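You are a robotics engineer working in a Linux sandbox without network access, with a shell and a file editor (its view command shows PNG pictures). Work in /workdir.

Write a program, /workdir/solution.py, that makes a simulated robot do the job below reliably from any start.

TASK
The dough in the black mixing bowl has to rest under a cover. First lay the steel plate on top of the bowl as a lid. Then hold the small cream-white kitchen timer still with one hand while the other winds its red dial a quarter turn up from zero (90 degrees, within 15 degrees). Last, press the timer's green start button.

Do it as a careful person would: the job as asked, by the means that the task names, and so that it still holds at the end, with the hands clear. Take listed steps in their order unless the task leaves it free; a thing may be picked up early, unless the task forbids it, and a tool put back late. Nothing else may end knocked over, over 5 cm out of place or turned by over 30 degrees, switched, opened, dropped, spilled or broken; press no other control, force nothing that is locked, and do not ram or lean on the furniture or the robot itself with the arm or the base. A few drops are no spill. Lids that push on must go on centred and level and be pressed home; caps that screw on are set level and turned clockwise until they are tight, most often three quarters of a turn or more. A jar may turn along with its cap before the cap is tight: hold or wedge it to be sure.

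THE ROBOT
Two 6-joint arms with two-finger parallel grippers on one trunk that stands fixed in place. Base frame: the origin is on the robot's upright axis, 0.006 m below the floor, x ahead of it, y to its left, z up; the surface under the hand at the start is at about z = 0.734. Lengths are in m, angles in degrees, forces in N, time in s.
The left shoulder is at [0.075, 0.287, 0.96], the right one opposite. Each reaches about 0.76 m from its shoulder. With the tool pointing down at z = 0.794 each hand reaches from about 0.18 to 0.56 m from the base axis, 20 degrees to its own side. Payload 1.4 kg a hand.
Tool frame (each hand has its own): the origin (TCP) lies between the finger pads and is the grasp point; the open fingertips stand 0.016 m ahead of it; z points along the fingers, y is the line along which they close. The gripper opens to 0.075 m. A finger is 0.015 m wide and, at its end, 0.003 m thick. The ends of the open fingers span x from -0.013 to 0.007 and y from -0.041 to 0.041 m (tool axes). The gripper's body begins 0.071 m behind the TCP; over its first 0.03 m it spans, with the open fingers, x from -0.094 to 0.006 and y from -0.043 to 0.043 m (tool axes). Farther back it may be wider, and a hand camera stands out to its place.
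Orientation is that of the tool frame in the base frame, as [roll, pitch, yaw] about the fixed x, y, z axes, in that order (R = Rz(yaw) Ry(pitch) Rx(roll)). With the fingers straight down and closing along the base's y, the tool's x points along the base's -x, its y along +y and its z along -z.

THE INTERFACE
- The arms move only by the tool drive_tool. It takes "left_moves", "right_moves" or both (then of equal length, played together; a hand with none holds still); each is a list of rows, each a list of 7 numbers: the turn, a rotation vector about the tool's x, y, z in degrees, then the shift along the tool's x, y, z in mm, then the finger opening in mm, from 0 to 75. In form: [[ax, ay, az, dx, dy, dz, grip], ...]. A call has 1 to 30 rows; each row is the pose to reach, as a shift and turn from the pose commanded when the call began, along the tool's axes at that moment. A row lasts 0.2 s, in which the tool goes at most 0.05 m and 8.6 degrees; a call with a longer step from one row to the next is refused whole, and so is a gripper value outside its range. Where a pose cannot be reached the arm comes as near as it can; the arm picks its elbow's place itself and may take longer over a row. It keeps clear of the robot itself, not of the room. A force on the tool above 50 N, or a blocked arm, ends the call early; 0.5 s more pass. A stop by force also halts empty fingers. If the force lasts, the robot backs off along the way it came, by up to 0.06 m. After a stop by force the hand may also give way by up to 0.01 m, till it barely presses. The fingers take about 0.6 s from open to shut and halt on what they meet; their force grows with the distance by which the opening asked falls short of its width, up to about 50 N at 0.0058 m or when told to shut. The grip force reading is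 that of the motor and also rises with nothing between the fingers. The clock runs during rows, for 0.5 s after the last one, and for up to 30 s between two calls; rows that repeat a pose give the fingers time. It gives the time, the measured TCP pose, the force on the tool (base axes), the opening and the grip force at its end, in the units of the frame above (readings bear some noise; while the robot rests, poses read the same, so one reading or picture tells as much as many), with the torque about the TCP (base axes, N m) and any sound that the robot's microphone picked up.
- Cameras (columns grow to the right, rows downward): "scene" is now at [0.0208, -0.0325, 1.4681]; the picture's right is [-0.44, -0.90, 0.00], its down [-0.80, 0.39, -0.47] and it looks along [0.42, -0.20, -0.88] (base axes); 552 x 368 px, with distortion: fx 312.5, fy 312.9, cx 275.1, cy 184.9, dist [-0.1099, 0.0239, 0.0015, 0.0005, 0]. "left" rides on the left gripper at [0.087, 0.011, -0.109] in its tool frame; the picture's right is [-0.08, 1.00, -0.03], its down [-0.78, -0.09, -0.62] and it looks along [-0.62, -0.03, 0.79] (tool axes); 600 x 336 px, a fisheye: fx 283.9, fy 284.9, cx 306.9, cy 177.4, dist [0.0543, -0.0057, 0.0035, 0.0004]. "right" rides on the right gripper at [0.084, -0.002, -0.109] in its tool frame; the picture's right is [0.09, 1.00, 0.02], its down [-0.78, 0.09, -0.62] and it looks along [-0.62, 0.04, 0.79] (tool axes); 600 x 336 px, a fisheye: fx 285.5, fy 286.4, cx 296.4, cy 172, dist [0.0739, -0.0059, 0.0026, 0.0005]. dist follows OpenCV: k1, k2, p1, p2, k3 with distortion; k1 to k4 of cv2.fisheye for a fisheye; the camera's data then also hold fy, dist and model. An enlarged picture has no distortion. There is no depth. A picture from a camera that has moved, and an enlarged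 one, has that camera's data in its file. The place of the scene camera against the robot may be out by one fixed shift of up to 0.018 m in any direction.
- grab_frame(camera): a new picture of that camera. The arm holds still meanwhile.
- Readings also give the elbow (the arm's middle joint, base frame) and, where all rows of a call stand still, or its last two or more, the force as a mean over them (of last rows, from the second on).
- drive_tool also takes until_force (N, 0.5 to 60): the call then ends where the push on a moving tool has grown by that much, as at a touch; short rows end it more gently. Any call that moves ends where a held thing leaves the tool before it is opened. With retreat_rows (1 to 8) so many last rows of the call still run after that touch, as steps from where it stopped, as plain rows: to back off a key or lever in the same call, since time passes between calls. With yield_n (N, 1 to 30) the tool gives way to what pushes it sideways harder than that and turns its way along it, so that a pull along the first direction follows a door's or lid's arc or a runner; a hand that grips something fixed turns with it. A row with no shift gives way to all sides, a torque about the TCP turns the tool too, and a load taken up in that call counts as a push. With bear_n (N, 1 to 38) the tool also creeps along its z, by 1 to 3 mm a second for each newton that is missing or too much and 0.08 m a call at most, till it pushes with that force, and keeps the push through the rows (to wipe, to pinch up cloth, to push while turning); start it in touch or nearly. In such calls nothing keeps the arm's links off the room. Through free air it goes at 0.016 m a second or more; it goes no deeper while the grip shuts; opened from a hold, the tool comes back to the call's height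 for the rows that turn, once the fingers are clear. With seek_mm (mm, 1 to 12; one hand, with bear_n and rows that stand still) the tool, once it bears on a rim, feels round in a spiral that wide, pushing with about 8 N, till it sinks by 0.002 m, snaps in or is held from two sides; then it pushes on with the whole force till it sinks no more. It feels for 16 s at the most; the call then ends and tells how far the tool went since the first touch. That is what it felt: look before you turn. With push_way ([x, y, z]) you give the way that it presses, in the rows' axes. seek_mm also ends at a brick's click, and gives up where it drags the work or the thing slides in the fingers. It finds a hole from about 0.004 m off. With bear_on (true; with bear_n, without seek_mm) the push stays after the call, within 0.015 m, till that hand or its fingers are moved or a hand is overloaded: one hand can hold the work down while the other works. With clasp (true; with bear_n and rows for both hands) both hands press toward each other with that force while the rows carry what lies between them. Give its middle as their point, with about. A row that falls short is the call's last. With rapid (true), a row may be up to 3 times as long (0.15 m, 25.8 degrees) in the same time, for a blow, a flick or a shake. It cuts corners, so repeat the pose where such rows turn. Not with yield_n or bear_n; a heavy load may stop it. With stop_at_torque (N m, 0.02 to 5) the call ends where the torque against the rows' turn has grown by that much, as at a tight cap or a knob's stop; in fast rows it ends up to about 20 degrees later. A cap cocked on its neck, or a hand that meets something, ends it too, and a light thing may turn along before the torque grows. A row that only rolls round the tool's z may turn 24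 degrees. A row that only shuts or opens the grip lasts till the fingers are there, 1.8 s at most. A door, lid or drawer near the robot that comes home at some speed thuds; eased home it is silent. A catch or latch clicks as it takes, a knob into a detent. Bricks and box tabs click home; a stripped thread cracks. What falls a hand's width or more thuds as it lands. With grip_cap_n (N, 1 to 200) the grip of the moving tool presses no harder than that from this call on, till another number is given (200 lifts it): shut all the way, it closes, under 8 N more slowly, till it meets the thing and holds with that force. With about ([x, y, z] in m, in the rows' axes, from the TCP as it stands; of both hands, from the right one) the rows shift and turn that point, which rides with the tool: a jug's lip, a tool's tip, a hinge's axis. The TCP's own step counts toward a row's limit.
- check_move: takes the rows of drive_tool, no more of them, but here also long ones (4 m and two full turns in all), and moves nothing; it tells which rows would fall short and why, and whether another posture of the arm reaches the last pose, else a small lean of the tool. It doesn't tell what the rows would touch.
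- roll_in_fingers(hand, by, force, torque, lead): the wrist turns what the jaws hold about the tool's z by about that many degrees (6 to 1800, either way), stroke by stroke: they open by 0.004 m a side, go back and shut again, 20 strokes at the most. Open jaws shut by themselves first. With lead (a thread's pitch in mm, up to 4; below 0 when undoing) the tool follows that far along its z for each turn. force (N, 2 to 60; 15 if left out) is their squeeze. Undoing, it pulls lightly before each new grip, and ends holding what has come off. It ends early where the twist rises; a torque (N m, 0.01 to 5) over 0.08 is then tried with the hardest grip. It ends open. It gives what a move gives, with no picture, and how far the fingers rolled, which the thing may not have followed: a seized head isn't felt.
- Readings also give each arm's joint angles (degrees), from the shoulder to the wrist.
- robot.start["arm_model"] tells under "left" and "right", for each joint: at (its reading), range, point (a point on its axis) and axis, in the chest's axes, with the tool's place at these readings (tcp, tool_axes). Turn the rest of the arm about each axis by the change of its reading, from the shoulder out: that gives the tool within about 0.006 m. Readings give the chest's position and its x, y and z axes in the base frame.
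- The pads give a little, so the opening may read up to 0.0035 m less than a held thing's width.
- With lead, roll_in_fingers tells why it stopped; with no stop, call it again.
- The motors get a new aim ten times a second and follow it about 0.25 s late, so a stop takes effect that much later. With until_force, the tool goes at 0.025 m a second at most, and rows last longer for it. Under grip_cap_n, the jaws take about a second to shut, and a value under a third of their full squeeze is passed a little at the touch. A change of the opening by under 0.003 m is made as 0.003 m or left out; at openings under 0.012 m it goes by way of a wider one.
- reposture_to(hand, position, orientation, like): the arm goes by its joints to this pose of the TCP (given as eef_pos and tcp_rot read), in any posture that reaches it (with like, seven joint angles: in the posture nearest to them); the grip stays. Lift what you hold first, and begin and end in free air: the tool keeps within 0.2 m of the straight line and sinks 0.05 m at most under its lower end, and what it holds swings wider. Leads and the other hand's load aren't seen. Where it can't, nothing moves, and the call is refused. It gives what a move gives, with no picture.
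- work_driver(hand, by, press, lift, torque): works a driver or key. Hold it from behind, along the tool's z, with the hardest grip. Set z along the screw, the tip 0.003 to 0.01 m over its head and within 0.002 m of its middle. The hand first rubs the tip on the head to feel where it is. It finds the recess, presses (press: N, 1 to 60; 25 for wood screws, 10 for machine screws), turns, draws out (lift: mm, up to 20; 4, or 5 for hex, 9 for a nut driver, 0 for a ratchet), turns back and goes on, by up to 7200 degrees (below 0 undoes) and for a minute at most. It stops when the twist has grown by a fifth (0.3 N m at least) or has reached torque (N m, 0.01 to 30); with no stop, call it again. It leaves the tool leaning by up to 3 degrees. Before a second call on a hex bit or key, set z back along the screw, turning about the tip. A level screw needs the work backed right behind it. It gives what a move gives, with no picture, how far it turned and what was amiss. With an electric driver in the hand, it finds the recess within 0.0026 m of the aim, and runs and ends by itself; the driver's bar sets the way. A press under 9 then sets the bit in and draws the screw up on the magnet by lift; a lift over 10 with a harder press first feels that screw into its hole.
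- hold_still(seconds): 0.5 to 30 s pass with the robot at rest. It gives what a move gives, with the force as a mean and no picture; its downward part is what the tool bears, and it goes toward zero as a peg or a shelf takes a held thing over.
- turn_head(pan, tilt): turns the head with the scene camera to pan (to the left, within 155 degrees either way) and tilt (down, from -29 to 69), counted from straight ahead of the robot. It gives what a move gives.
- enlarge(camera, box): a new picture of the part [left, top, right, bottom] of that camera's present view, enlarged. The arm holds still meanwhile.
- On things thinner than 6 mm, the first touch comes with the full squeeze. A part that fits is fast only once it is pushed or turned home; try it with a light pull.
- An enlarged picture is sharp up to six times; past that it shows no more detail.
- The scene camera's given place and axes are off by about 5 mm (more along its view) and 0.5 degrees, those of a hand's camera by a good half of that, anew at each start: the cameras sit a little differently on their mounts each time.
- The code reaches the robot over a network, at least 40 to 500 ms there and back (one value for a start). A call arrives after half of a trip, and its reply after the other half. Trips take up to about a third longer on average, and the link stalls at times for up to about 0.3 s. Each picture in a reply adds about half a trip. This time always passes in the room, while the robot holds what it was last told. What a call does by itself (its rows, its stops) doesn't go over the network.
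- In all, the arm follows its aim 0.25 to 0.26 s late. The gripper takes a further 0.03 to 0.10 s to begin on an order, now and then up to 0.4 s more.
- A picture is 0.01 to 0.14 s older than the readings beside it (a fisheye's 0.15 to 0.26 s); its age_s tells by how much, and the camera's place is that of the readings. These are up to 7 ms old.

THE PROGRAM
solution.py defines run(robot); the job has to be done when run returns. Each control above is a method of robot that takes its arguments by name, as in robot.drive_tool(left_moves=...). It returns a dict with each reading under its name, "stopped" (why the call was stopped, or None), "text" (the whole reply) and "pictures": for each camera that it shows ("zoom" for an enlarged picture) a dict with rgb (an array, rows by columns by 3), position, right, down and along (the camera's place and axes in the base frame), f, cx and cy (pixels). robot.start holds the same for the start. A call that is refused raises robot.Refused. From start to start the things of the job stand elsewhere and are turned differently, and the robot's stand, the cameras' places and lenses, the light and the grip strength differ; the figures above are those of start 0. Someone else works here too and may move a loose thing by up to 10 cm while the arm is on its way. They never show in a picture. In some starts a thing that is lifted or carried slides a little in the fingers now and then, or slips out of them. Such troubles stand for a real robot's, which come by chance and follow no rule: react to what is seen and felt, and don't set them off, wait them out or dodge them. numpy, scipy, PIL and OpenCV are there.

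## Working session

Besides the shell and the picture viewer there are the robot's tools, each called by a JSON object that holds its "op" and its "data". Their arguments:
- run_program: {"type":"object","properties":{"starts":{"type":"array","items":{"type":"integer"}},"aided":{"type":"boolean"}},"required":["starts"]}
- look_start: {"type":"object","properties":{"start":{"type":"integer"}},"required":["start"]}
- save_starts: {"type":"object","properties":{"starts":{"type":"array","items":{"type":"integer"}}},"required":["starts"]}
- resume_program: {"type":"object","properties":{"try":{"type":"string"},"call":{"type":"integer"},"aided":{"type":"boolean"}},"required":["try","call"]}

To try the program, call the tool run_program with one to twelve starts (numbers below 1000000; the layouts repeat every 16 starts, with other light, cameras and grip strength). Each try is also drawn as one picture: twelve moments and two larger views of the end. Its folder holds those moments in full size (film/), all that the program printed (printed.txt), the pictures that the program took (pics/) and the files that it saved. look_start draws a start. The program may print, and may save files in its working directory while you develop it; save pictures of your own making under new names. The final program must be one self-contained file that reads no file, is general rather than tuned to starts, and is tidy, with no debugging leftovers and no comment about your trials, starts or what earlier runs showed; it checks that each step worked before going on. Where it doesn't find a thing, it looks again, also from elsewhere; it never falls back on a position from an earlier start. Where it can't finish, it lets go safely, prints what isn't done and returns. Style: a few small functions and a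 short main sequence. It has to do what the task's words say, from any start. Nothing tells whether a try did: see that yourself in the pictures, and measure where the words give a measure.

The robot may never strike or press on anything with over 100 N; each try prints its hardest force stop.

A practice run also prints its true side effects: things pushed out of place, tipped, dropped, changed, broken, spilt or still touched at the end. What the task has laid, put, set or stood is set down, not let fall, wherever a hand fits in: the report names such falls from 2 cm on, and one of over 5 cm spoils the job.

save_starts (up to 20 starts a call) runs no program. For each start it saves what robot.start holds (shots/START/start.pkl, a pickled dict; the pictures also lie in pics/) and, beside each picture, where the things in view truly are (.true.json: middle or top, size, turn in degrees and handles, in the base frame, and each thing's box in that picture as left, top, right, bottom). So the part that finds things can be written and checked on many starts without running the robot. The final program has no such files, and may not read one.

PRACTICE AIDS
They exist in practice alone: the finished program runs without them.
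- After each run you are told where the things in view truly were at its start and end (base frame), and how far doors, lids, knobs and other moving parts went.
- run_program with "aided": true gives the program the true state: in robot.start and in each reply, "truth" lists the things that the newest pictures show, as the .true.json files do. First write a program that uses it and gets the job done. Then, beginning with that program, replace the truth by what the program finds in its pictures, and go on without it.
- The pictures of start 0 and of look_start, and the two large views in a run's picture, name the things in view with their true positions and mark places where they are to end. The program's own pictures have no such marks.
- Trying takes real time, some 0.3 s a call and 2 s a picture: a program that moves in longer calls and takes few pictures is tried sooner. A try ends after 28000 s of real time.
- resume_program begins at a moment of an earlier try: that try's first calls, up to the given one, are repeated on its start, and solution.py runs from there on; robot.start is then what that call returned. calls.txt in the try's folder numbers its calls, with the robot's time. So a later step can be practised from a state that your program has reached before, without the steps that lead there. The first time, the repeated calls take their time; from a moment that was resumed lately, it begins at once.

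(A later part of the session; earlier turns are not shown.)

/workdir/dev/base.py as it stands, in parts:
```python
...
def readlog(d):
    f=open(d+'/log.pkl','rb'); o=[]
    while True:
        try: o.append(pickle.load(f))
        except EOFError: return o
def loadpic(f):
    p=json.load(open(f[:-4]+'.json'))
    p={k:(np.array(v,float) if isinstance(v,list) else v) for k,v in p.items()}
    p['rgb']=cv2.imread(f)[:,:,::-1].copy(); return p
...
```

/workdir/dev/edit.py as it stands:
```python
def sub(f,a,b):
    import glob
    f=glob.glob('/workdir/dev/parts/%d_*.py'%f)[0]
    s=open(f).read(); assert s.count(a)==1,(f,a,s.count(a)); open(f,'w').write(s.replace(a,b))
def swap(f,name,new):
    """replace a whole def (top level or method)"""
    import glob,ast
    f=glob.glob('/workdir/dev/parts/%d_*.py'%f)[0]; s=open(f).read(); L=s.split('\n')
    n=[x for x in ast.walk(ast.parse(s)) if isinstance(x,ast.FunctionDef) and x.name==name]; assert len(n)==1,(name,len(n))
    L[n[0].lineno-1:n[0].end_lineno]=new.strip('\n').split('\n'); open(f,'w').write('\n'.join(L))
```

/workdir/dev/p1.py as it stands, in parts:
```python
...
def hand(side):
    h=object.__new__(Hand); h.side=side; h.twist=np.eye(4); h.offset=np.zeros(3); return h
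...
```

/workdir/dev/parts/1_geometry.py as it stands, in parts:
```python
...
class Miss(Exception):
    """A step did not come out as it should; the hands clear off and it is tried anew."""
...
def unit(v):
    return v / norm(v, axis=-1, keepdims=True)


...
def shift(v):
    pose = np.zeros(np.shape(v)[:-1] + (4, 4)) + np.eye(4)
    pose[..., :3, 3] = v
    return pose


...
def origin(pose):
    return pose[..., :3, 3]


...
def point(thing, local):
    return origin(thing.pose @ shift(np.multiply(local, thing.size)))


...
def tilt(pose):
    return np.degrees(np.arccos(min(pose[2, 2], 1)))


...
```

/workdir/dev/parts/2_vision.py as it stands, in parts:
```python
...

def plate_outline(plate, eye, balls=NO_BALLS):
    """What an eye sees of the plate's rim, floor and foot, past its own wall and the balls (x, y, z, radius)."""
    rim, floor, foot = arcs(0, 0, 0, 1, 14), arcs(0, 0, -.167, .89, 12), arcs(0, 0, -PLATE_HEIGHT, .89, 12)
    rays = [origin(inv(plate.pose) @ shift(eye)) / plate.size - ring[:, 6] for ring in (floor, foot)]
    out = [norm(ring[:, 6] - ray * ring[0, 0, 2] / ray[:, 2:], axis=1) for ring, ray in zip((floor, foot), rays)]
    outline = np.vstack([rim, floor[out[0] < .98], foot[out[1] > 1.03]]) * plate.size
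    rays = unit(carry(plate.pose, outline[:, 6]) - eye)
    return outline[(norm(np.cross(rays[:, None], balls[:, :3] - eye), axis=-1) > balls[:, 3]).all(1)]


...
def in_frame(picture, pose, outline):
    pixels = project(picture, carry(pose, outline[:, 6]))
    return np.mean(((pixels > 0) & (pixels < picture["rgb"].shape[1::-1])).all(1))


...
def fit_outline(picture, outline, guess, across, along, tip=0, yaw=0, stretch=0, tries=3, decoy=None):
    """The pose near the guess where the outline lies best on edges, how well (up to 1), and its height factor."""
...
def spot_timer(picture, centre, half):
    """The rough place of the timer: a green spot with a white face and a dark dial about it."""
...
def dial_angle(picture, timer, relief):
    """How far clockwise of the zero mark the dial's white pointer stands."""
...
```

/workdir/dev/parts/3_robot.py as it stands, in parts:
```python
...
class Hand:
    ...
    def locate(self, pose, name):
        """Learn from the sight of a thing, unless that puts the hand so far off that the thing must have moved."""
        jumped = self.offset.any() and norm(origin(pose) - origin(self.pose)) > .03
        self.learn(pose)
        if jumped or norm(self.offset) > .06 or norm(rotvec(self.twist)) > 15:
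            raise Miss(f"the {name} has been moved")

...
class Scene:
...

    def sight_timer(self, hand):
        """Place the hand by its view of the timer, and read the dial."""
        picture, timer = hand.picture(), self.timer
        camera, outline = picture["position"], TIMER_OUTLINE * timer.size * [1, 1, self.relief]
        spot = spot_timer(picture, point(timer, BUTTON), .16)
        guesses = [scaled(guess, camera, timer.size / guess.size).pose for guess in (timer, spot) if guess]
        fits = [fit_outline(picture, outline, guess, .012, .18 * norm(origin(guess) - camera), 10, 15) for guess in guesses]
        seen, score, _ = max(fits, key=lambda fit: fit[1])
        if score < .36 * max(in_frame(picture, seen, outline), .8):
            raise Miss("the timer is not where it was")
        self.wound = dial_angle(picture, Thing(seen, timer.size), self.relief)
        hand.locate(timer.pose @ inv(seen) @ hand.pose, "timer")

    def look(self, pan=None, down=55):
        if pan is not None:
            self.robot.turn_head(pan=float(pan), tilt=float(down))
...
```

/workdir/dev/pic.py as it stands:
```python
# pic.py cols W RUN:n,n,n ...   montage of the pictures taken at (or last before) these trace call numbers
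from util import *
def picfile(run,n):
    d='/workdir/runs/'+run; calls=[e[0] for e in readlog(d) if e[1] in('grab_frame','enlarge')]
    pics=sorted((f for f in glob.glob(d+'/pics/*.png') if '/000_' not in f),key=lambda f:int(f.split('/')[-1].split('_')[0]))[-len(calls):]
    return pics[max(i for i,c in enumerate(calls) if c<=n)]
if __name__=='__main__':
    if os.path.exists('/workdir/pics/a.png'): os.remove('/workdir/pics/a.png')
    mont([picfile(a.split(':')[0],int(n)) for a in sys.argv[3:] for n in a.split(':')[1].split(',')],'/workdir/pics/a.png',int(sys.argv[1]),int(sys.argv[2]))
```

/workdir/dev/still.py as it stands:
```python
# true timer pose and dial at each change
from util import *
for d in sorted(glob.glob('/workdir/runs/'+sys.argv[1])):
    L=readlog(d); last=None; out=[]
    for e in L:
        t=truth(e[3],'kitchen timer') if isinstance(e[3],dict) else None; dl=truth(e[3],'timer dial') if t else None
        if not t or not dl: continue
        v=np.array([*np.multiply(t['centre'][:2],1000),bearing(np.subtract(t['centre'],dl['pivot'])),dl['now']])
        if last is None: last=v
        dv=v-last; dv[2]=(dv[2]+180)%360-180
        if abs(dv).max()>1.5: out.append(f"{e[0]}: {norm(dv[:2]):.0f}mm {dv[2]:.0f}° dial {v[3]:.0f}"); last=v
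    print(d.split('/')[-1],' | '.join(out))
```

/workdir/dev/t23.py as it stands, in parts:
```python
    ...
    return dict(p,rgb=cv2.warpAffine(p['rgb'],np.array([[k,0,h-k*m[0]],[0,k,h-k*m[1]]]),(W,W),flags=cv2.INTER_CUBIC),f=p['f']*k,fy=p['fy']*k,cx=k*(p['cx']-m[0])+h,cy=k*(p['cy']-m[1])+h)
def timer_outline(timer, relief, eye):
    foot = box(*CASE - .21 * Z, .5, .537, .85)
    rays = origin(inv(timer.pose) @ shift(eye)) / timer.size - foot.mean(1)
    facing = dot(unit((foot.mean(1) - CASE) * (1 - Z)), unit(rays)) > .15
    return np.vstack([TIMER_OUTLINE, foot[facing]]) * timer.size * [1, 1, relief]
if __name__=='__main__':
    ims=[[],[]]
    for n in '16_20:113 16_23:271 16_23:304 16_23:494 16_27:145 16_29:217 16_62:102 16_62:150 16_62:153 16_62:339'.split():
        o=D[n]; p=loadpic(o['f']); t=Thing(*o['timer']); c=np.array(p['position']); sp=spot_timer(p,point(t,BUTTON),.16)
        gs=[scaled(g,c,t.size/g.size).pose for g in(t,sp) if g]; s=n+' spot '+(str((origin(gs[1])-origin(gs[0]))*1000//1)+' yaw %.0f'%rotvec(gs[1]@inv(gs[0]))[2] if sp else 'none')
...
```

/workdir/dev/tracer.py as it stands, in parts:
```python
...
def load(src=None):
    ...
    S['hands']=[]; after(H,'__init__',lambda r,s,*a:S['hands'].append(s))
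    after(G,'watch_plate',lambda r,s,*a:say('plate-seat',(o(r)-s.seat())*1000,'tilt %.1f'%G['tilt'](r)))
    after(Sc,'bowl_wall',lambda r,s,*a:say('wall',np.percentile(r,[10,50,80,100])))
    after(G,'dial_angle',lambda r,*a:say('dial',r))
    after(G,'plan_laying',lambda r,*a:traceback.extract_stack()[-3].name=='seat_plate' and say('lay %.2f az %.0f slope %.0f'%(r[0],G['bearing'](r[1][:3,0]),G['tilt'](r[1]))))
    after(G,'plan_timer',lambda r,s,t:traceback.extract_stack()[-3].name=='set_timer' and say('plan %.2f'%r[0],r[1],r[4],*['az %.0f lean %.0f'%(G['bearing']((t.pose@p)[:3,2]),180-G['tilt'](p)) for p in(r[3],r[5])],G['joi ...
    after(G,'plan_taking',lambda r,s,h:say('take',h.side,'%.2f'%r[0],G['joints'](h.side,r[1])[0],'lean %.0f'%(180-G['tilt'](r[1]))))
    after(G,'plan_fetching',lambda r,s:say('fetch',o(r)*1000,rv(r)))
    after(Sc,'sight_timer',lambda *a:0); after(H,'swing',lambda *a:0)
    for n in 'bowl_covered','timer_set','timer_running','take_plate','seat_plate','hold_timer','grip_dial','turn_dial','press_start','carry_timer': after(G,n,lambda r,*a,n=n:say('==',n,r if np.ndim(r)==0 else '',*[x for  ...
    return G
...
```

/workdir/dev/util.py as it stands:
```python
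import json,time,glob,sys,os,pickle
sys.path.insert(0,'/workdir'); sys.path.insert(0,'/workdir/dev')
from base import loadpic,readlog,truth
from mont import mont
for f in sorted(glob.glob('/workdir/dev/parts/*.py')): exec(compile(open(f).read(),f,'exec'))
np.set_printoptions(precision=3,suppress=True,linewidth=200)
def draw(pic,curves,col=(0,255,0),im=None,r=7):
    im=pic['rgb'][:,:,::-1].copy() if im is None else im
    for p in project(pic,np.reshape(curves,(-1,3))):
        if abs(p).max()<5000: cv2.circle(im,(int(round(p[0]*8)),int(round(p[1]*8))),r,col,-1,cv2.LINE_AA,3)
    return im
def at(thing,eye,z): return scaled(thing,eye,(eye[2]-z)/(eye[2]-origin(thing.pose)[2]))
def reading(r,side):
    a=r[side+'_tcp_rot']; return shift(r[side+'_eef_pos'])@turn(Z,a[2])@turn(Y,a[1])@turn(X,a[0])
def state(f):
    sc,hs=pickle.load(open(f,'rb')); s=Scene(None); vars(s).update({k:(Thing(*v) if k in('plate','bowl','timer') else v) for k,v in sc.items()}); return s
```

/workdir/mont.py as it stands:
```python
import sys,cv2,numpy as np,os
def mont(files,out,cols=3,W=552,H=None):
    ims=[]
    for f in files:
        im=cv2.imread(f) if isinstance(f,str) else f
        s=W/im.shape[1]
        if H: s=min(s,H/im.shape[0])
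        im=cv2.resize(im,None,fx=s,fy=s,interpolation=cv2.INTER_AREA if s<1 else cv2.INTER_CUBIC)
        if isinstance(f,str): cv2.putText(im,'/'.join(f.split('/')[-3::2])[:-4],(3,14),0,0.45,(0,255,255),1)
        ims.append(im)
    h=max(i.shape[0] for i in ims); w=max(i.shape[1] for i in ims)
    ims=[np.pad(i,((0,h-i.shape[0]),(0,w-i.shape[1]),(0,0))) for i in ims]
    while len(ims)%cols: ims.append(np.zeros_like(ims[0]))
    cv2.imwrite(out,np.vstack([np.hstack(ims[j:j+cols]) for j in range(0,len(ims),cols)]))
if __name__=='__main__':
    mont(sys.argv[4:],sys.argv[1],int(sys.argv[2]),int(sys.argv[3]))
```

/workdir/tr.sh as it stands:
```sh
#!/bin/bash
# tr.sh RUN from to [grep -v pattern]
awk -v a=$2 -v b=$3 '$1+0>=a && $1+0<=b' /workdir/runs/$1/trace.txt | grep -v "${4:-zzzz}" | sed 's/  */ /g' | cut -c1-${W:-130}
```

View /workdir/pics/a.png

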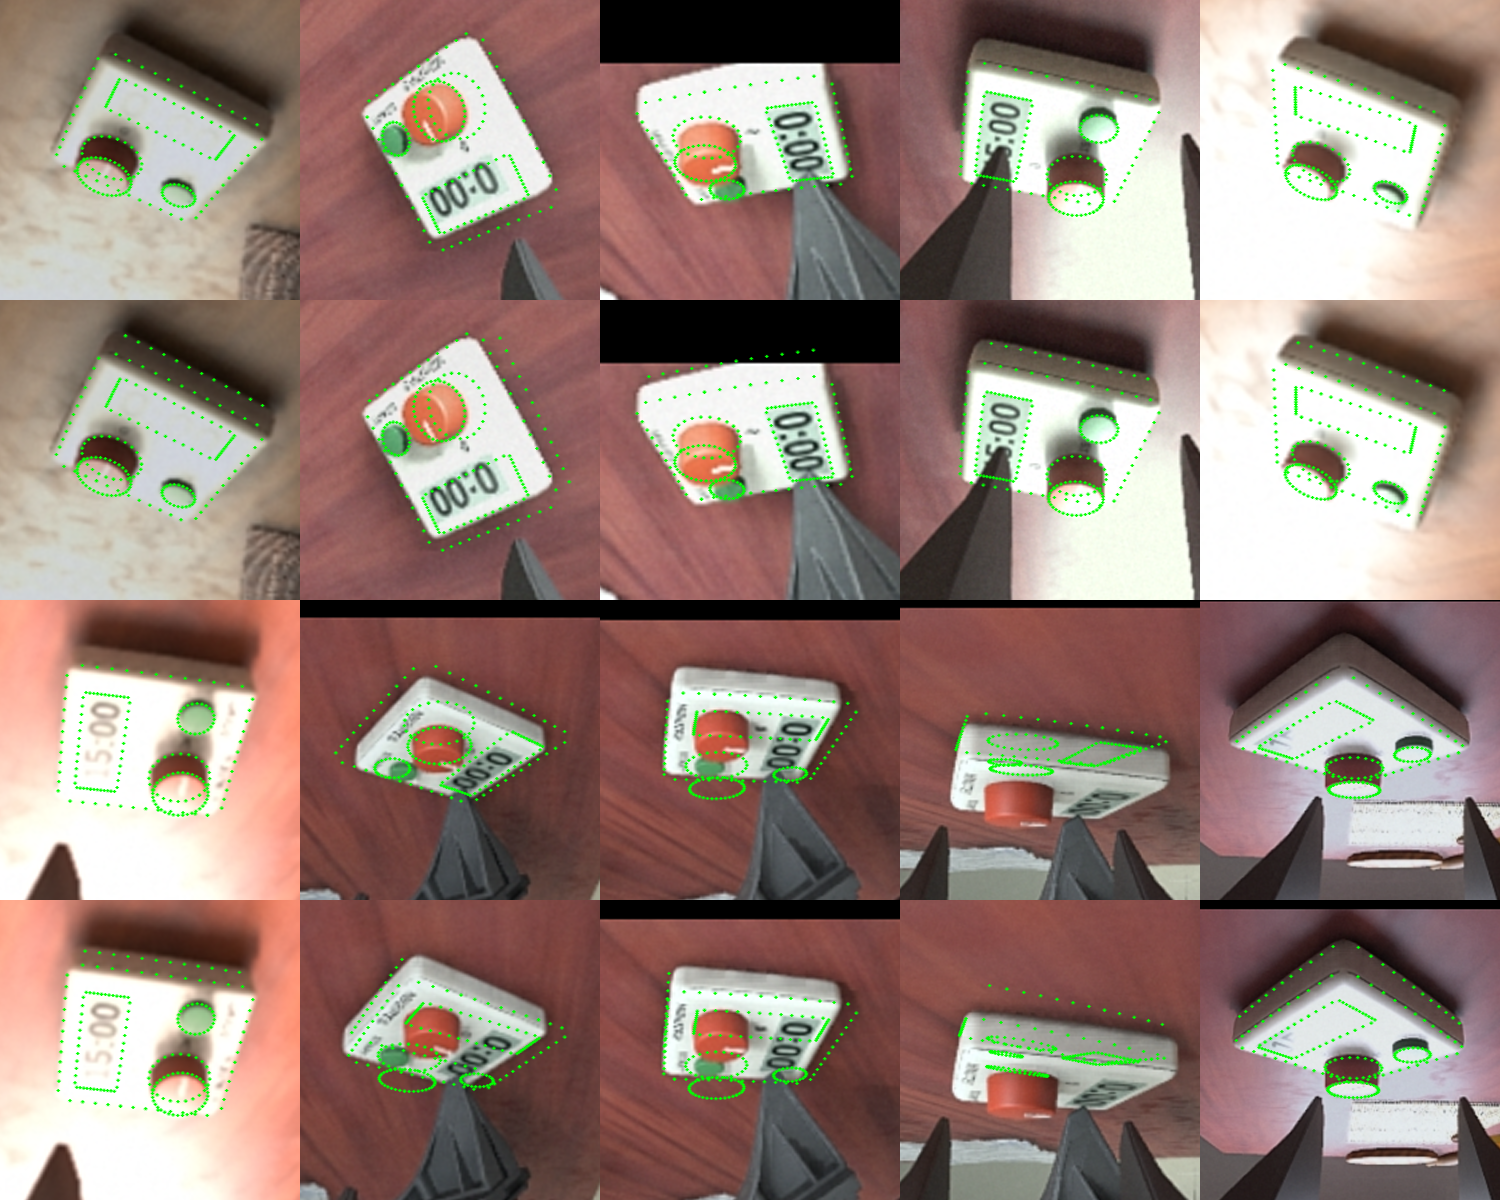

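```bash
cd /workdir/dev && python3 - <<'E'
from edit import *
sub(2,'''def plate_outline(plate, eye''','''def timer_outline(timer, relief, eye):
    """The timer's face and the foot of those sides of its case that are turned to the eye."""
    foot = box(*CASE - .21 * Z, .5, .537, .85)
    rays = unit(origin(inv(timer.pose) @ shift(eye)) / timer.size - foot.mean(1))
    facing = dot(unit((foot.mean(1) - CASE) * (1 - Z)), rays) > .15
    return np.vstack([TIMER_OUTLINE, foot[facing]]) * timer.size * [1, 1, relief]


def plate_outline(plate, eye''')
swap(3,'sight_timer','''
    def sight_timer(self, hand):
        """Place the hand by its view of the timer, and read the dial."""
        picture, timer = hand.picture(), self.timer
        camera, button = picture["position"], point(timer, BUTTON)
        outline, depth = timer_outline(timer, self.relief, camera), .15 * norm(button - camera)
        fits = [fit_outline(picture, outline, timer.pose, .012 if hand.offset.any() else .04, depth, 10, 15)]
        if spot := spot_timer(picture, button, .16):
            fits.append(fit_outline(picture, outline, shift(point(spot, BUTTON) - button) @ timer.pose, .01, depth, 10, 15))
        seen, score, _ = max(fits, key=lambda fit: fit[1])
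        if score < .28:
            raise Miss("the timer is not where it was")
        self.wound = dial_angle(picture, Thing(seen, timer.size), self.relief)
        hand.locate(timer.pose @ inv(seen) @ hand.pose, "timer")
''')
E
cat > t24.py <<'E'
from pic import *
from multiprocessing import Pool
cv2.setNumThreads(1)
D=pickle.load(open('sights.pkl','rb'))
def one(o):
    if not o['tr'][1]: return None
    p=loadpic(o['f']); t=Thing(*o['timer']); c=np.array(p['position']); b=point(t,BUTTON); ol=timer_outline(t,o['relief'],c); dep=.15*norm(b-c)
    fits=[fit_outline(p,ol,t.pose,.04,dep,10,15)]; sp=spot_timer(p,b,.16)
    if sp: fits.append(fit_outline(p,ol,shift(point(sp,BUTTON)-b)@t.pose,.01,dep,10,15))
    pose,q,_=max(fits,key=lambda f:f[1])
    return dict(o,pose=pose,q=q,qs=[f[1] for f in fits],gap=norm(origin(fits[0][0])-origin(fits[-1][0])),err=origin(pose)-o['tr'][1]['pivot'],dial=dial_angle(p,Thing(pose,t.size),o['relief'])-o['tr'][1]['now'],el=np.degrees(np.arcsin(unit(c-origin(pose))[2])),fr=in_frame(p,pose,ol))
R=[r for r in Pool(2).map(one,D) if r]; pickle.dump(R,open('sights2.pkl','wb'))
print(len(R),'q pct',np.percentile([r['q'] for r in R],[0,2,10,50]),'nospot',sum(len(r['qs'])==1 for r in R),'disagree',sum(r['gap']>.006 for r in R))
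for r in R:
    if r['q']<.38 or abs(r['dial'])>6 or norm(r['err'])>.036 or r['el']<28: print(r['name'],'first'*r['first'],np.array(r['qs']),r['err']*1000//1,'dial %.0f el %.0f fr %.1f tilt %.0f'%(r['dial'],r['el'],r['fr'],tilt(r['pose'])))
E
export OMP_NUM_THREADS=1 OPENBLAS_NUM_THREADS=1; time python3 t24.py
```

```text
306 q pct [0.139 0.169 0.417 0.52 ] nospot 7 disagree 43
12_0:105  [0.467 0.467] [-2. -7.  4.] dial 0 el 27 fr 1.0 tilt 4
12_0:124  [0.483 0.434] [-6.  5.  9.] dial 3 el 26 fr 1.0 tilt 3
12_0:127  [0.463 0.396] [-3.  7. 11.] dial 0 el 27 fr 1.0 tilt 4
12_0:147  [0.48  0.397] [-2.  3. 11.] dial 3 el 26 fr 1.0 tilt 3
12_0:149  [0.465 0.376] [-1.  3. 13.] dial -1 el 26 fr 1.0 tilt 3
12_0:167  [0.466 0.427] [-2.  3. 11.] dial 1 el 28 fr 1.0 tilt 3
12_0:189  [0.499 0.338] [ -1. -11.   9.] dial 0 el 27 fr 0.9 tilt 5
13_1:95  [0.54 0.54] [  3. -11.  -8.] dial 3 el 26 fr 1.0 tilt 1
13_1:108  [0.48  0.481] [ 1. 14.  3.] dial 0 el 24 fr 1.0 tilt 3
13_10:297 first [0.464 0.465] [-10.  13.  26.] dial 10 el 35 fr 1.0 tilt 3
13_10:302  [0.48  0.416] [-5.  2. 23.] dial 6 el 27 fr 1.0 tilt 5
13_10:305  [0.439 0.352] [-8. -1. 24.] dial 15 el 22 fr 1.0 tilt 3
13_10:319  [0.374 0.374] [ 4. -2.  1.] dial 0 el 42 fr 0.8 tilt 2
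13_10:346 first [0.462 0.461] [-11.  13.  27.] dial 13 el 35 fr 1.0 tilt 3
13_10:351  [0.519 0.463] [-4.  3. 23.] dial 6 el 26 fr 1.0 tilt 5
13_10:354  [0.534 0.383] [-7.  5. 23.] dial 4 el 22 fr 1.0 tilt 6
13_10:365  [0.366 0.366] [ 4. -1.  2.] dial -2 el 42 fr 0.8 tilt 2
13_10:390 first [0.483 0.483] [-8. 15. 23.] dial 17 el 35 fr 1.0 tilt 3
13_10:395  [0.513 0.435] [-3.  4. 22.] dial 4 el 24 fr 1.0 tilt 6
13_10:440  [0.467 0.367] [-6.  3. 26.] dial 11 el 22 fr 1.0 tilt 4
13_10:452  [0.359 0.359] [4. 0. 1.] dial -2 el 43 fr 0.8 tilt 2
13_10:478 first [0.522 0.522] [-6. 15. 22.] dial 8 el 35 fr 1.0 tilt 5
13_10:484  [0.477 0.351] [-4.  3. 23.] dial 10 el 23 fr 1.0 tilt 5
13_10:487  [0.516 0.374] [-6.  6. 22.] dial 4 el 23 fr 1.0 tilt 6
13_10:499  [0.356 0.355] [5. 0. 1.] dial -1 el 43 fr 0.8 tilt 2
13_10:525 first [0.532 0.531] [-6. 15. 22.] dial 11 el 35 fr 1.0 tilt 5
13_10:530  [0.553 0.452] [-3.  4. 22.] dial 7 el 23 fr 1.0 tilt 6
13_10:544  [0.366 0.365] [ 4. -1.  2.] dial 1 el 42 fr 0.8 tilt 2
13_3:155  [0.502 0.377] [1. 3. 5.] dial 5 el 27 fr 1.0 tilt 3
13_3:181  [0.507 0.378] [1. 2. 4.] dial 0 el 27 fr 1.0 tilt 2
13_9:205 first [0.15] [-32.  14. -17.] dial 159 el 61 fr 1.0 tilt 1
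13_9:217 first [0.149] [57.  4.  7.] dial -16 el 49 fr 1.0 tilt 2
13_9:229 first [0.147] [60. 10.  0.] dial 156 el 49 fr 1.0 tilt 2
13_9:241 first [0.155] [-32.  -6. -16.] dial 117 el 64 fr 1.0 tilt 2
13_9:253 first [0.143] [70. 10. -9.] dial -18 el 49 fr 1.0 tilt 3
13_9:265 first [0.139] [  0.  -5. -13.] dial -20 el 60 fr 1.0 tilt 1
13_9:277 first [0.147] [62.  9. -2.] dial -8 el 49 fr 1.0 tilt 2
14_10:136 first [0.531 0.532] [-2. 19. 16.] dial 7 el 36 fr 1.0 tilt 4
14_10:139  [0.554 0.377] [-2.  3. 20.] dial 2 el 23 fr 1.0 tilt 5
14_10:184  [0.358 0.357] [ 6. -4.  1.] dial -0 el 41 fr 0.9 tilt 2
14_9:135  [0.606 0.605] [1. 3. 2.] dial 3 el 25 fr 1.0 tilt 4
16_20:113 first [0.372 0.371] [ -9. -13. -13.] dial 1 el 39 fr 1.0 tilt 4
16_20:123  [0.524 0.523] [  3. -13.  -2.] dial 0 el 23 fr 1.0 tilt 4
16_20:126  [0.53 0.53] [  1. -11.  -1.] dial -3 el 25 fr 1.0 tilt 4
16_20:140  [0.488 0.488] [-4. -3. -6.] dial 2 el 24 fr 1.0 tilt 3
16_20:143  [0.479 0.479] [-3. -3. -5.] dial 1 el 27 fr 1.0 tilt 4
16_20:207  [0.5   0.499] [-2. -5. -4.] dial 0 el 27 fr 1.0 tilt 3
16_20:211  [0.476 0.476] [-3. -3. -4.] dial 1 el 27 fr 1.0 tilt 3
16_23:407  [0.529 0.43 ] [67.  5. 20.] dial 114 el 15 fr 1.0 tilt 10
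16_23:494  [0.355 0.355] [  0.  -9. -10.] dial 8 el 43 fr 1.0 tilt 2
16_24:85 first [0.369 0.369] [ -6. -11. -17.] dial -1 el 50 fr 1.0 tilt 2
16_24:88  [0.367 0.366] [  2.  -4. -11.] dial -1 el 40 fr 1.0 tilt 3
16_24:91  [0.374 0.374] [  2.  -5. -13.] dial -4 el 45 fr 1.0 tilt 3
16_24:121  [0.365 0.365] [-1. -3. -9.] dial 1 el 43 fr 1.0 tilt 4
16_27:145 first [0.299 0.299] [ 15. -12.  -6.] dial 13 el 33 fr 1.0 tilt 2
16_28:116  [0.514 0.514] [10. -4. -6.] dial -1 el 25 fr 1.0 tilt 1
16_28:118  [0.512 0.512] [12. -5. -6.] dial 2 el 24 fr 1.0 tilt 1
16_29:217 first [0.355 0.355] [-10.   0. -11.] dial 3 el 51 fr 1.0 tilt 1
16_29:230  [0.357 0.357] [-1. -1. -6.] dial 3 el 45 fr 1.0 tilt 2
16_31:115  [0.572 0.504] [ 16. -23.  36.] dial 103 el 11 fr 1.0 tilt 8
16_31:118  [0.467 0.518] [ 4. 13. -2.] dial 10 el 22 fr 1.0 tilt 1
16_62:102 first [0.498 0.184] [ 7. 27. 10.] dial 10 el 31 fr 1.0 tilt 4
16_62:104  [0.471 0.395] [ 1. 20. 12.] dial 4 el 19 fr 1.0 tilt 4
16_62:134  [0.47 0.47] [ 6. -5. -5.] dial 3 el 23 fr 1.0 tilt 5
16_62:137  [0.465 0.464] [ 8. -5. -4.] dial 10 el 22 fr 1.0 tilt 6
16_62:153  [0.505 0.464] [19. 28. 25.] dial 69 el 8 fr 1.0 tilt 8
16_62:199  [0.601 0.398] [  5.  18. -17.] dial 62 el 19 fr 1.0 tilt 13
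16_62:229  [0.536 0.58 ] [11.  6. 10.] dial 1 el 21 fr 1.0 tilt 5
16_62:321  [0.596 0.596] [-5. 37. -6.] dial 1 el 45 fr 1.0 tilt 3
16_62:339  [0.427 0.428] [ 3. -2. -4.] dial 1 el 21 fr 1.0 tilt 4
16_62:341  [0.508 0.508] [ 2. -6. -3.] dial 3 el 22 fr 1.0 tilt 4
real	2m51.239s
user	5m23.178s
sys	0m9.555s
```

```bash
cd /workdir && echo 29; ./tr.sh 016_start29 89 100 "fit \|survey\| dial " ; echo 23; ./tr.sh 016_start23 319 377 "fit \|survey\|draw_back\| reach " | cut -c1-110; cd dev; python3 still.py '016_start2[38]'
```

```text
29
89 == timer_set False
89 plan 0.48 left 90 az -28 lean 10 az 52 lean 55 [ 71.9 55.5 106.9 -35.8 -16. -78.5]
90 swing r [309. 86.7 919.6] F [ 0.1 -0.4 -1.8] w 20.5 
91 fingers r [308.9 86.8 919.3] F [ 0.5 -0.8 1.6] w 74.5 
92 learn right [10.6 -5.4 -8.3] [-0.5 0.3 0.9]
93 reach r [303.1 141.8 822.9] F [ 0.6 -3.9 1.8] w 74.5 {'right hand out of reac': "row 5 (row 5: the arm would meet the robot's b
94 reach r [302.9 142.1 821.8] F [-0.4 -3.9 2.8] w 74.5 {'right hand out of reac': "row 1 (row 1: the arm would meet the robot's b
95 reach r [302.9 142.1 821.8] F [-0.5 -4.1 2.4] w 74.5 {'right hand out of reac': "row 1 (row 1: the arm would meet the robot's b
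96 learn right [11.5 1.4 -5.7] [-1.8 0.1 1.1]
97 reach r [303.8 147. 822.8] F [ 0.2 -3.5 1.5] w 74.5 {'right hand out of reac': "row 1 (row 1: the arm would meet the robot's bo
98 reach r [303.8 147. 822.8] F [-0.4 -3.6 3.1] w 74.5 {'right hand out of reac': "row 1 (row 1: the arm would meet the robot's bo
99 reach r [303.8 147. 822.8] F [-0.2 -2. 1.2] w 74.5 {'right hand out of reac': "row 1 (row 1: the arm would meet the robot's bod
100 learn right [11. 2.6 -3.8] [-2.3 0.2 1. ]
23
319 dial 1
319 == timer_set False
319 plan 0.91 left 45 az -51 lean 20 az 44 lean 45 [ 46.1 57.5 94.8 -17.4 -1.4 91.4]
320 swing r [343. 141.3 909.3] F [-1.2 -1.7 2.5] w 74.7 
321 fingers r [342.8 141.4 909.3] F [-0.3 -0.4 2.3] w 74.7 
322 dial 1
322 learn right [ 27.9 -11.7 -15.2] [ 0.5 4.7 -1.3]
325 dial -3
325 learn right [ 29.2 -6. -15.5] [-0.1 4.8 -0.8]
326 fingers r [423.1 140.5 785. ] F [0.4 0.8 0. ] w 0.0 
329 touch r [434.5 146.7 753.6] F [-2.4 -2.3 2.7] w 0.0 
330 touch r [434. 147.2 750.5] F [-4.1 -3.6 3.4] w 0.0 
331 touch r [434.4 147.4 747.3] F [-2.1 -1.7 2.5] w 0.0 
332 touch r [434.4 147.6 744.5] F [-2. -2.4 2. ] w 0.0 
333 touch r [435.7 148.6 744.3] F [-2.3 -3.4 3.6] w 0.0 
334 touch r [436.4 149.5 744.2] F [-1.8 -1.9 3.1] w 0.0 
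335 touch r [437.7 150.4 743.9] F [-0.4 1.1 2.3] w 0.0 
335 touched [4. 4.1 1.4]
336 press r [433.6 149.5 739.6] F [-1.1 -0.6 10.1] w 0.0 
336 == hold_timer None
337 swing l [421.5 238.6 906.5] F [-1. 0.1 1.9] w 0.0 
338 fingers l [421. 238.5 905.8] F [-0.6 -0.6 0.5] w 75.1 
339 dial 0
339 learn left [9.8 4.1 8.9] [0.4 0.3 2.8]
342 dial -2
342 learn left [13.8 17.6 -2.3] [-1.6 1.4 3. ]
346 dial -3
346 learn left [13.1 16.4 -2.6] [-1.7 1.1 3.3]
349 touch l [478.8 167.8 757.9] F [-2.5 2.6 1.5] w 41.1 
350 touch l [479.9 167.2 754.8] F [-1.4 1.6 1.7] w 41.1 
351 touch l [480.3 166.3 753. ] F [1.7 0.5 1. ] w 41.1 
352 touch l [478.7 167.1 749.7] F [1.5 0. 1.2] w 41.1 
353 touch l [478.7 167.1 749.4] F [-0.6 0.5 3.2] w 41.1 
354 touch l [478.6 166.9 749.3] F [-1.7 0.3 5.5] w 41.1 
355 touch l [478.6 166.8 749. ] F [-3.3 2.3 7.3] w 41.1 
355 touched [ 1.4 -0.6 2.4]
356 grip_dial l [478.9 166.9 749.7] F [-2.5 1.2 2. ] w 41.1 
357 fingers l [478.6 166.3 749.8] F [-3.2 0.6 1.2] w 25.2 
358 fingers l [478.6 166.3 749.8] F [-3.4 1.7 2.1] w 25.2 
358 == grip_dial None
359 turn_dial l [479.7 165.9 749.9] F [-4.1 -0.8 2.4] w 25.2 
360 turn_dial l [479.9 163. 749.8] F [-4.2 0. 2. ] w 25.2 
361 turn_dial l [479.9 162.5 750. ] F [-2.5 -1. 2.2] w 25.2 {'heard': 'click'} 
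362 turn_dial l [479.1 162.1 750.3] F [-4. -1.6 1.9] w 25.2 
363 turn_dial l [478.5 162.1 750.3] F [ 3. -5.5 1. ] w 25.2 
364 turn_dial l [477.1 162.7 750.1] F [-4.2 -4.8 1.6] w 25.2 
365 turn_dial l [478.3 170.7 750.3] F [-3.6 -1.2 2.4] w 25.2 {'heard': 'click'} 
365 == turn_dial None 53
366 fingers l [481. 179.2 750.3] F [-2.6 -1.6 2.1] w 38.9 
377 dial 30
377 learn left [ 9.4 -4.9 -0.8] [-0.7 1.5 20.1]
016_start23 297: 1mm -2° dial 0 | 298: 2mm -2° dial 0 | 299: 3mm 4° dial 0 | 300: 1mm -2° dial 0 | 301: 1mm 2° dial 0 | 302: 1mm -2° dial 0 | 308: 3mm 0° dial 0 | 309: 2mm 0° dial 0 | 334: 3mm 0° dial 0 | 335: 0mm 2° dial 0 | 336: 0mm -2° dial 0 | 356: 0mm -2° dial 0 | 357: 0mm 4° dial 0 | 359: 1mm -4° dial 2 | 360: 2mm -4° dial 6 | 361: 1mm -6° dial 12 | 362: 0mm -2° dial 16 | 363: 1mm 0° dial 21 | 364: 1mm -2° dial 28 | 365: 9mm -3° dial 32 | 366: 6mm 3° dial 30 | 368: 2mm 0° dial 30 | 413: 1mm 2° dial 30 | 415: 1mm -2° dial 30 | 438: 1mm 0° dial 35 | 439: 0mm -3° dial 43 | 440: 0mm 0° dial 50 | 441: 0mm 0° dial 58 | 442: 1mm 1° dial 64 | 443: 0mm 0° dial 72 | 444: 0mm 1° dial 79 | 445: 1mm -3° dial 86 | 446: 2mm 7° dial 90 | 466: 0mm -4° dial 90 | 467: 0mm 4° dial 90 | 469: 0mm -4° dial 90 | 470: 1mm 4° dial 90 | 471: 0mm -4° dial 90 | 523: 0mm 2° dial 90 | 531: 2mm -1° dial 90 | 532: 1mm 3° dial 90
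016_start28 123: 0mm -3° dial 0 | 124: 1mm 3° dial 0 | 146: 2mm 0° dial 5 | 147: 1mm -5° dial 11 | 148: 1mm -0° dial 17 | 149: 0mm 0° dial 25 | 150: 1mm 0° dial 33 | 151: 0mm 3° dial 40 | 152: 1mm 0° dial 49 | 153: 1mm -0° dial 57 | 154: 1mm 0° dial 65 | 155: 0mm 0° dial 72 | 156: 0mm 0° dial 80 | 157: 0mm 0° dial 87 | 158: 7mm 16° dial 99 | 160: 0mm 0° dial 101 | 161: 0mm 0° dial 107 | 162: 0mm 0° dial 113 | 163: 1mm 0° dial 117 | 167: 1mm -3° dial 120 | 168: 0mm 3° dial 120 | 211: 2mm 0° dial 120 | 229: 1mm 3° dial 120 | 231: 0mm 0° dial 114 | 232: 0mm 0° dial 106 | 233: 0mm 0° dial 100 | 234: 1mm -3° dial 100 | 257: 1mm 3° dial 98 | 258: 0mm 0° dial 89 | 259: 0mm 3° dial 90 | 280: 0mm -3° dial 90
```

```bash
cd /workdir && echo 28; ./tr.sh 016_start28 111 171 "fit \|survey\|draw_back\| reach " | cut -c1-110; grep -n -B2 "no way" runs/016_start28/trace.txt runs/016_start31/trace.txt | cut -c1-170; grep -h " plan " runs/016*/trace.txt | sed 's/  */ /g'
```

```text
28
111 dial -1
111 == timer_set False
111 plan 0.47 right 90 az 90 lean 20 az -50 lean 55 [-35.4 43.3 126.3 -43.8 -11.6 -81.7]
112 swing l [313. -19.5 945.7] F [ 1.1 -1.2 2.7] w 74.9 
113 fingers l [312.2 -19.9 944.5] F [0.5 0.8 1.3] w 74.9 
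114 dial 4
114 learn left [23.9 7.3 6.7] [ 0.8 -0.5 -1. ]
116 dial 0
116 learn left [11.3 4.8 13.4] [ 1.2 1.3 -0.1]
118 dial 3
118 learn left [14.1 5.8 13. ] [ 0.9 1.8 -0.4]
119 fingers l [399.1 -27.4 822. ] F [-1.7 0.4 0.2] w 0.0 
121 touch l [410.7 -43.7 792.3] F [-1.5 2.2 0.1] w 0.0 
122 touch l [411.9 -44.9 791.3] F [-2.2 2.1 2.5] w 0.0 
123 touch l [412.5 -45.8 790.6] F [-0.9 2. 3.1] w 0.0 
124 touch l [413.4 -46.2 790.5] F [0.5 2.1 3.5] w 0.0 
124 touched [ 2.2 -2.8 7.6]
125 press l [413.1 -44.6 787.1] F [-2.2 3. 12.9] w 0.0 
125 == hold_timer None
126 swing r [ 453.9 -159.3 943.9] F [-5.4 -2.1 -1.3] w 19.4 
127 fingers r [ 453.6 -158.8 944.1] F [-1.6 -0.4 0.2] w 74.9 
128 dial 1
128 learn right [20.7 5.6 11.5] [-1.9 0.6 -0.9]
131 dial 0
131 learn right [18.5 -0.5 2.6] [-0.2 0.3 -2.2]
133 dial 1
133 learn right [20. 3.3 5.8] [-1.6 0.1 -1.9]
136 touch r [474.7 -58.4 802.5] F [-1.2 -0.5 2.9] w 42.9 
137 touch r [474.1 -59.5 800.4] F [ 1.3 -0.4 2.3] w 42.9 
138 touch r [474. -59.1 797.5] F [ 0.7 -0.8 2.4] w 42.9 
139 touch r [474.1 -58.5 794.8] F [1.9 0.2 1.9] w 42.9 
140 touch r [474.4 -58.6 794.3] F [2.6 1.1 2.8] w 42.9 
141 touch r [474.3 -58.5 794.2] F [4.2 0.9 5. ] w 42.9 
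142 touch r [474.4 -58.6 793.8] F [ 1.2 -0.9 5.7] w 42.9 
142 touched [1. 1.5 4.7]
143 grip_dial r [474.5 -58.9 794.4] F [2.1 1.2 2.2] w 42.9 
144 fingers r [473.7 -58.5 794.8] F [3.2 1.4 1.7] w 27.7 
145 fingers r [473.7 -58.5 794.8] F [2.5 1.7 1.3] w 27.7 
145 == grip_dial None
146 turn_dial r [473.4 -60.7 793.9] F [ 3. -0.3 2.7] w 27.7 
147 turn_dial r [472.4 -63.2 794.3] F [5.5 0.4 3.2] w 27.7 {'heard': 'click'} 
148 turn_dial r [472. -63.8 794.3] F [ 7.6 -0.7 3.5] w 27.7 
149 turn_dial r [471.7 -63.4 794.6] F [ 9.1 -0.8 3.8] w 27.7 
150 turn_dial r [471.5 -62.6 794.4] F [ 5.5 -4. 3. ] w 27.7 {'heard': 'click'} 
151 turn_dial r [471.2 -61.3 794.4] F [ 5.6 -2.4 2.3] w 27.7 
152 turn_dial r [471.2 -60. 794.4] F [ 6.2 -4. 2. ] w 27.7 
153 turn_dial r [471.3 -58.6 794.1] F [ 2.2 -4.9 3.3] w 27.7 
154 turn_dial r [471.1 -58. 793.9] F [-1.9 -8.2 3.6] w 27.7 {'heard': 'click'} 
155 turn_dial r [470.8 -57.8 794. ] F [-2. -8.8 2. ] w 27.7 
156 turn_dial r [470.3 -57.1 794.2] F [ 0.7 -6.7 2.5] w 27.7 
157 turn_dial r [470.1 -56.8 794.4] F [ 2.7 -5.4 1.2] w 27.7 
157 == turn_dial None 89
158 fingers r [469. -39.9 795.2] F [-2.4 -4.1 1.1] w 41.8 {'heard': 'click'} 
171 dial 119
171 learn right [ 8.7 -1.8 6.2] [ -3.1 0.2 -15.7]
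110 plan 0.72 right 45 az 69 lean 40 az -81 lean 35 [ -2. 55.8 81.4 35.4 -34.3 32.2]
117 plan 0.82 right 45 az 69 lean 40 az -51 lean 45 [ 0.9 45.4 111.7 -8.5 -34.1 -2.5]
86 plan 0.78 left 45 az -40 lean 20 az 40 lean 63 [ 38.7 61. 83.7 -27.7 1.5 89.3]
268 plan 0.66 left 45 az -51 lean 20 az 44 lean 45 [ 60.6 65.9 75.5 -5.1 -11.7 -78.1]
275 plan 0.81 left 45 az -51 lean 20 az 29 lean 55 [ 64.6 71.3 72. -12.6 -28.4 -67.8]
282 plan 0.89 right 45 az 69 lean 40 az -46 lean 35 [ 1.6 38.3 126. -9.5 -25. -48.2]
319 plan 0.91 left 45 az -51 lean 20 az 44 lean 45 [ 46.1 57.5 94.8 -17.4 -1.4 91.4]
394 plan 1.25 left 90 az 13 lean 10 az 73 lean 63 [ 49.8 65.2 99.4 -45.7 20.1 -100.7]
401 plan 1.28 left 90 az 13 lean 10 az 43 lean 63 [ 48.7 65.7 99.1 -47.6 -5.4 92.8]
68 plan 0.61 left 45 az -46 lean 20 az 49 lean 55 [ 66.7 56.9 87.5 -18.1 -14.3 -79.7]
144 plan 0.83 left 90 az -22 lean 10 az 53 lean 55 [ 50.1 49.7 103.7 -28.3 2.3 88.4]
142 plan 0.56 right 90 az 96 lean 40 az -84 lean 45 [ 1.7 40.5 111.6 23.3 -44.8 38.6]
149 plan 0.62 right 45 az 76 lean 30 az -54 lean 35 [ 2.8 33.3 130. -4.4 -28.5 -39. ]
111 plan 0.47 right 90 az 90 lean 20 az -50 lean 55 [-35.4 43.3 126.3 -43.8 -11.6 -81.7]
195 plan 0.63 left 90 az 5 lean 30 az 85 lean 45 [11.2 49.8 92.2 22.6 42.8 22. ]
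89 plan 0.48 left 90 az -28 lean 10 az 52 lean 55 [ 71.9 55.5 106.9 -35.8 -16. -78.5]
123 plan 0.56 left 90 az -18 lean 20 az 67 lean 45 [ 48.9 49.1 108.9 -21.6 12.9 76.7]
71 plan 0.29 left 90 az 12 lean 20 az 82 lean 45 [20.7 55.6 97.7 0.9 38.3 37.9]
109 plan 0.40 left 90 az 12 lean 30 az 67 lean 45 [ 25.9 47.7 110.1 -14.8 27.7 13.3]
81 plan 0.52 right 90 az 87 lean 40 az -58 lean 35 [ -4.1 34. 101.8 21.7 -27.5 -41.9]
128 plan 0.63 right 45 az 57 lean 40 az -73 lean 45 [ -4.9 36.8 95.6 26.9 -40.9 15.1]
176 plan 0.86 right 45 az 47 lean 40 az -88 lean 35 [ -4.9 50.1 71.7 53.2 -34.7 -8.6]
222 plan 0.99 left 90 az 8 lean 20 az 48 lean 63 [ 39.6 42.9 116.6 -42.3 7.4 86.2]
```

```bash
cd /workdir/dev && cat base.py | sed -n 1,40p; cat > t25.py <<'E'
from util import *
for run,side,a,b in ('016_start23','left',358,366),('016_start28','right',145,158),('015_start9','left',36,49),('016_start22','left',118,130):
    L={e[0]:e for e in readlog('/workdir/runs/'+run)}; other='left' if side=='right' else 'right'
    print(run,'tz',[L[n][3][side+'_ft_torque'][2] for n in range(a,b+1)],'holder Fz',[L[n][3][other+'_wrist_force'][2] for n in (a,b)])
L={e[0]:e for e in readlog('/workdir/runs/016_start29')}
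for n in 95,99: r=L[n][3]; print(r['right_joint angles'],r['right_elbow'],[v for k,v in r.items() if 'out of' in k])
E
python3 t25.py; grep -i -n "refus\|no way" ../runs/016_start{28,31}/calls.txt | head; grep -B3 -A3 "!! " ../runs/016_start28/trace.txt | grep -v "^1[0-9] " | cut -c1-130 | head -20;  ../tr.sh 016_start31 84 107 "draw_back\|touch"; ../tr.sh 016_start28 170 193 "draw_back\|touch\|fit"
```

```text
import numpy as np, pickle, json, cv2, glob
from scipy.spatial.transform import Rotation as Rot
UP=np.array([0,0,1.])
BASE={'left':np.array([.06,.3,.96]),'right':np.array([.06,-.3,.96])}
def unit(v): return v/np.linalg.norm(v,axis=-1,keepdims=True)
def heading(deg): return np.array([np.cos(np.radians(deg)),np.sin(np.radians(deg)),0.])
def bearing(v): return np.degrees(np.arctan2(v[1],v[0]))
def turn(axis,deg): return Rot.from_rotvec(np.asarray(axis,float)*np.radians(deg)).as_matrix()
DOWN=np.diag([-1.,1,-1])
def tool(az,lean=0,roll=0):
    return turn(UP,az)@turn([0,1,0],-lean)@DOWN@turn(UP,roll)
def ik(side,p,R):
    w=p-R@[.044,0,.1661]-BASE[side]
    out=unit(w*[1,1,0]); n=np.cross(UP,out); z=R[:,2]
    d=unit(z-n*(z@n))
    v=w-.0741*d-.02*out
    L=np.linalg.norm(v)
    c=(L*L-.264**2-.2523**2)/(2*.264*.2523)
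    bend=np.arccos(np.clip(c,-1,1))
    q2=np.arctan2(v@out,v[2])-np.arctan2(.2523*np.sin(bend),.264+.2523*np.cos(bend))
    q3=bend+np.radians(13.75)
    q4=np.arctan2(d@out,d[2])%(2*np.pi)-q2-q3
    x0=np.cross(n,d)
    q6=np.arctan2(np.cross(x0,R[:,0])@z,x0@R[:,0])
    return np.degrees([np.arctan2(out[1],out[0]),q2,q3,q4,np.arcsin(z@n),q6]),L
class Log:
    def __init__(s,robot):
        s.r=robot; s.start=robot.start; s.Refused=robot.Refused; s.n=0
        s.f=open('log.pkl','wb'); s.put('start',{},robot.start)
    def put(s,name,kw,r):
        pickle.dump((s.n,name,kw,{k:v for k,v in r.items() if k!='pictures'}),s.f); s.f.flush()
    def __getattr__(s,name):
        def call(**kw):
            s.n+=1
            r=getattr(s.r,name)(**kw); s.put(name,kw,r); return r
        return call
def readlog(d):
    f=open(d+'/log.pkl','rb'); o=[]
    while True:
        try: o.append(pickle.load(f))
016_start23 tz [-0.02, 0.2, 0.12, 0.08, 0.18, 0.15, 0.1, 0.19, 0.03] holder Fz [9.2, 10.4]
016_start28 tz [0.02, 0.1, 0.13, 0.17, 0.29, 0.22, 0.35, 0.33, 0.28, 0.25, 0.28, 0.27, 0.2, -0.05] holder Fz [10.1, 9.5]
015_start9 tz [0.0, 0.13, 0.09, 0.08, 0.05, 0.08, 0.14, 0.1, 0.08, 0.12, 0.07, 0.12, 0.09, 0.01] holder Fz [9.4, 9.5]
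016_start22 tz [-0.02, 0.0, -0.01, 0.07, 0.07, 0.04, 0.04, 0.04, 0.06, 0.04, -0.03, 0.0, 0.0] holder Fz [10.6, 10.8]
[72.5, 35.8, 0.0, 121.2, -29.9, 106.5, -78.1] [0.113, -0.134, 1.1741] ["row 1 (row 1: the arm would meet the robot's body; short by 0.02 m and 1.0 degrees)"]
[72.5, 35.8, 0.0, 121.2, -29.9, 106.5, -78.1] [0.113, -0.134, 1.1741] ["row 1 (row 1: the arm would meet the robot's body; short by 0.019 m and 1.0 degrees)"]
84 reach r [439.6 -23.8 751. ] F [ 0.1 -1.1 0.4] w 0.0 
91 press r [442.4 -23.3 735. ] F [-2.7 0. 13.5] w 0.0 
91 == hold_timer None
93 let_go r [442.1 -21. 737.6] F [-5.1 -1.5 5.2] w 0.0 
105 swing l [ 59.5 522.5 1019.2] F [-0.2 3.6 1.2] w 75.0 
106 park r [442.3 -13.7 976.7] F [-0.4 0.6 -2.2] w 0.0 
107 swing r [ 61. -522.8 1019.2] F [ 0.5 -3.4 0.7] w 0.0 
170 reach r [472.5 -70.9 825.4] F [-5. -1. 1.5] w 59.7 
171 dial 119
171 learn right [ 8.7 -1.8 6.2] [ -3.1 0.2 -15.7]
178 let_go l [415.1 -44.7 790.2] F [-2.4 2.4 4.1] w 0.0 
188 park l [389.4 -36.9 933.3] F [ -0.5 0.8 -10.5] w 0.0 
190 park l [ 394. -39.6 1009.2] F [ 0.1 -0.1 -1.9] w 0.0 
191 swing l [ 61.2 518.9 1019. ] F [ 1.6 -2.1 -2.9] w 0.0 
192 park r [407.9 -93.1 980.6] F [ 0. 0.5 -2.5] w 59.7 
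193 swing r [ 60.9 -523.4 1019.4] F [ 0.4 -4.3 2.6] w 59.7 
```

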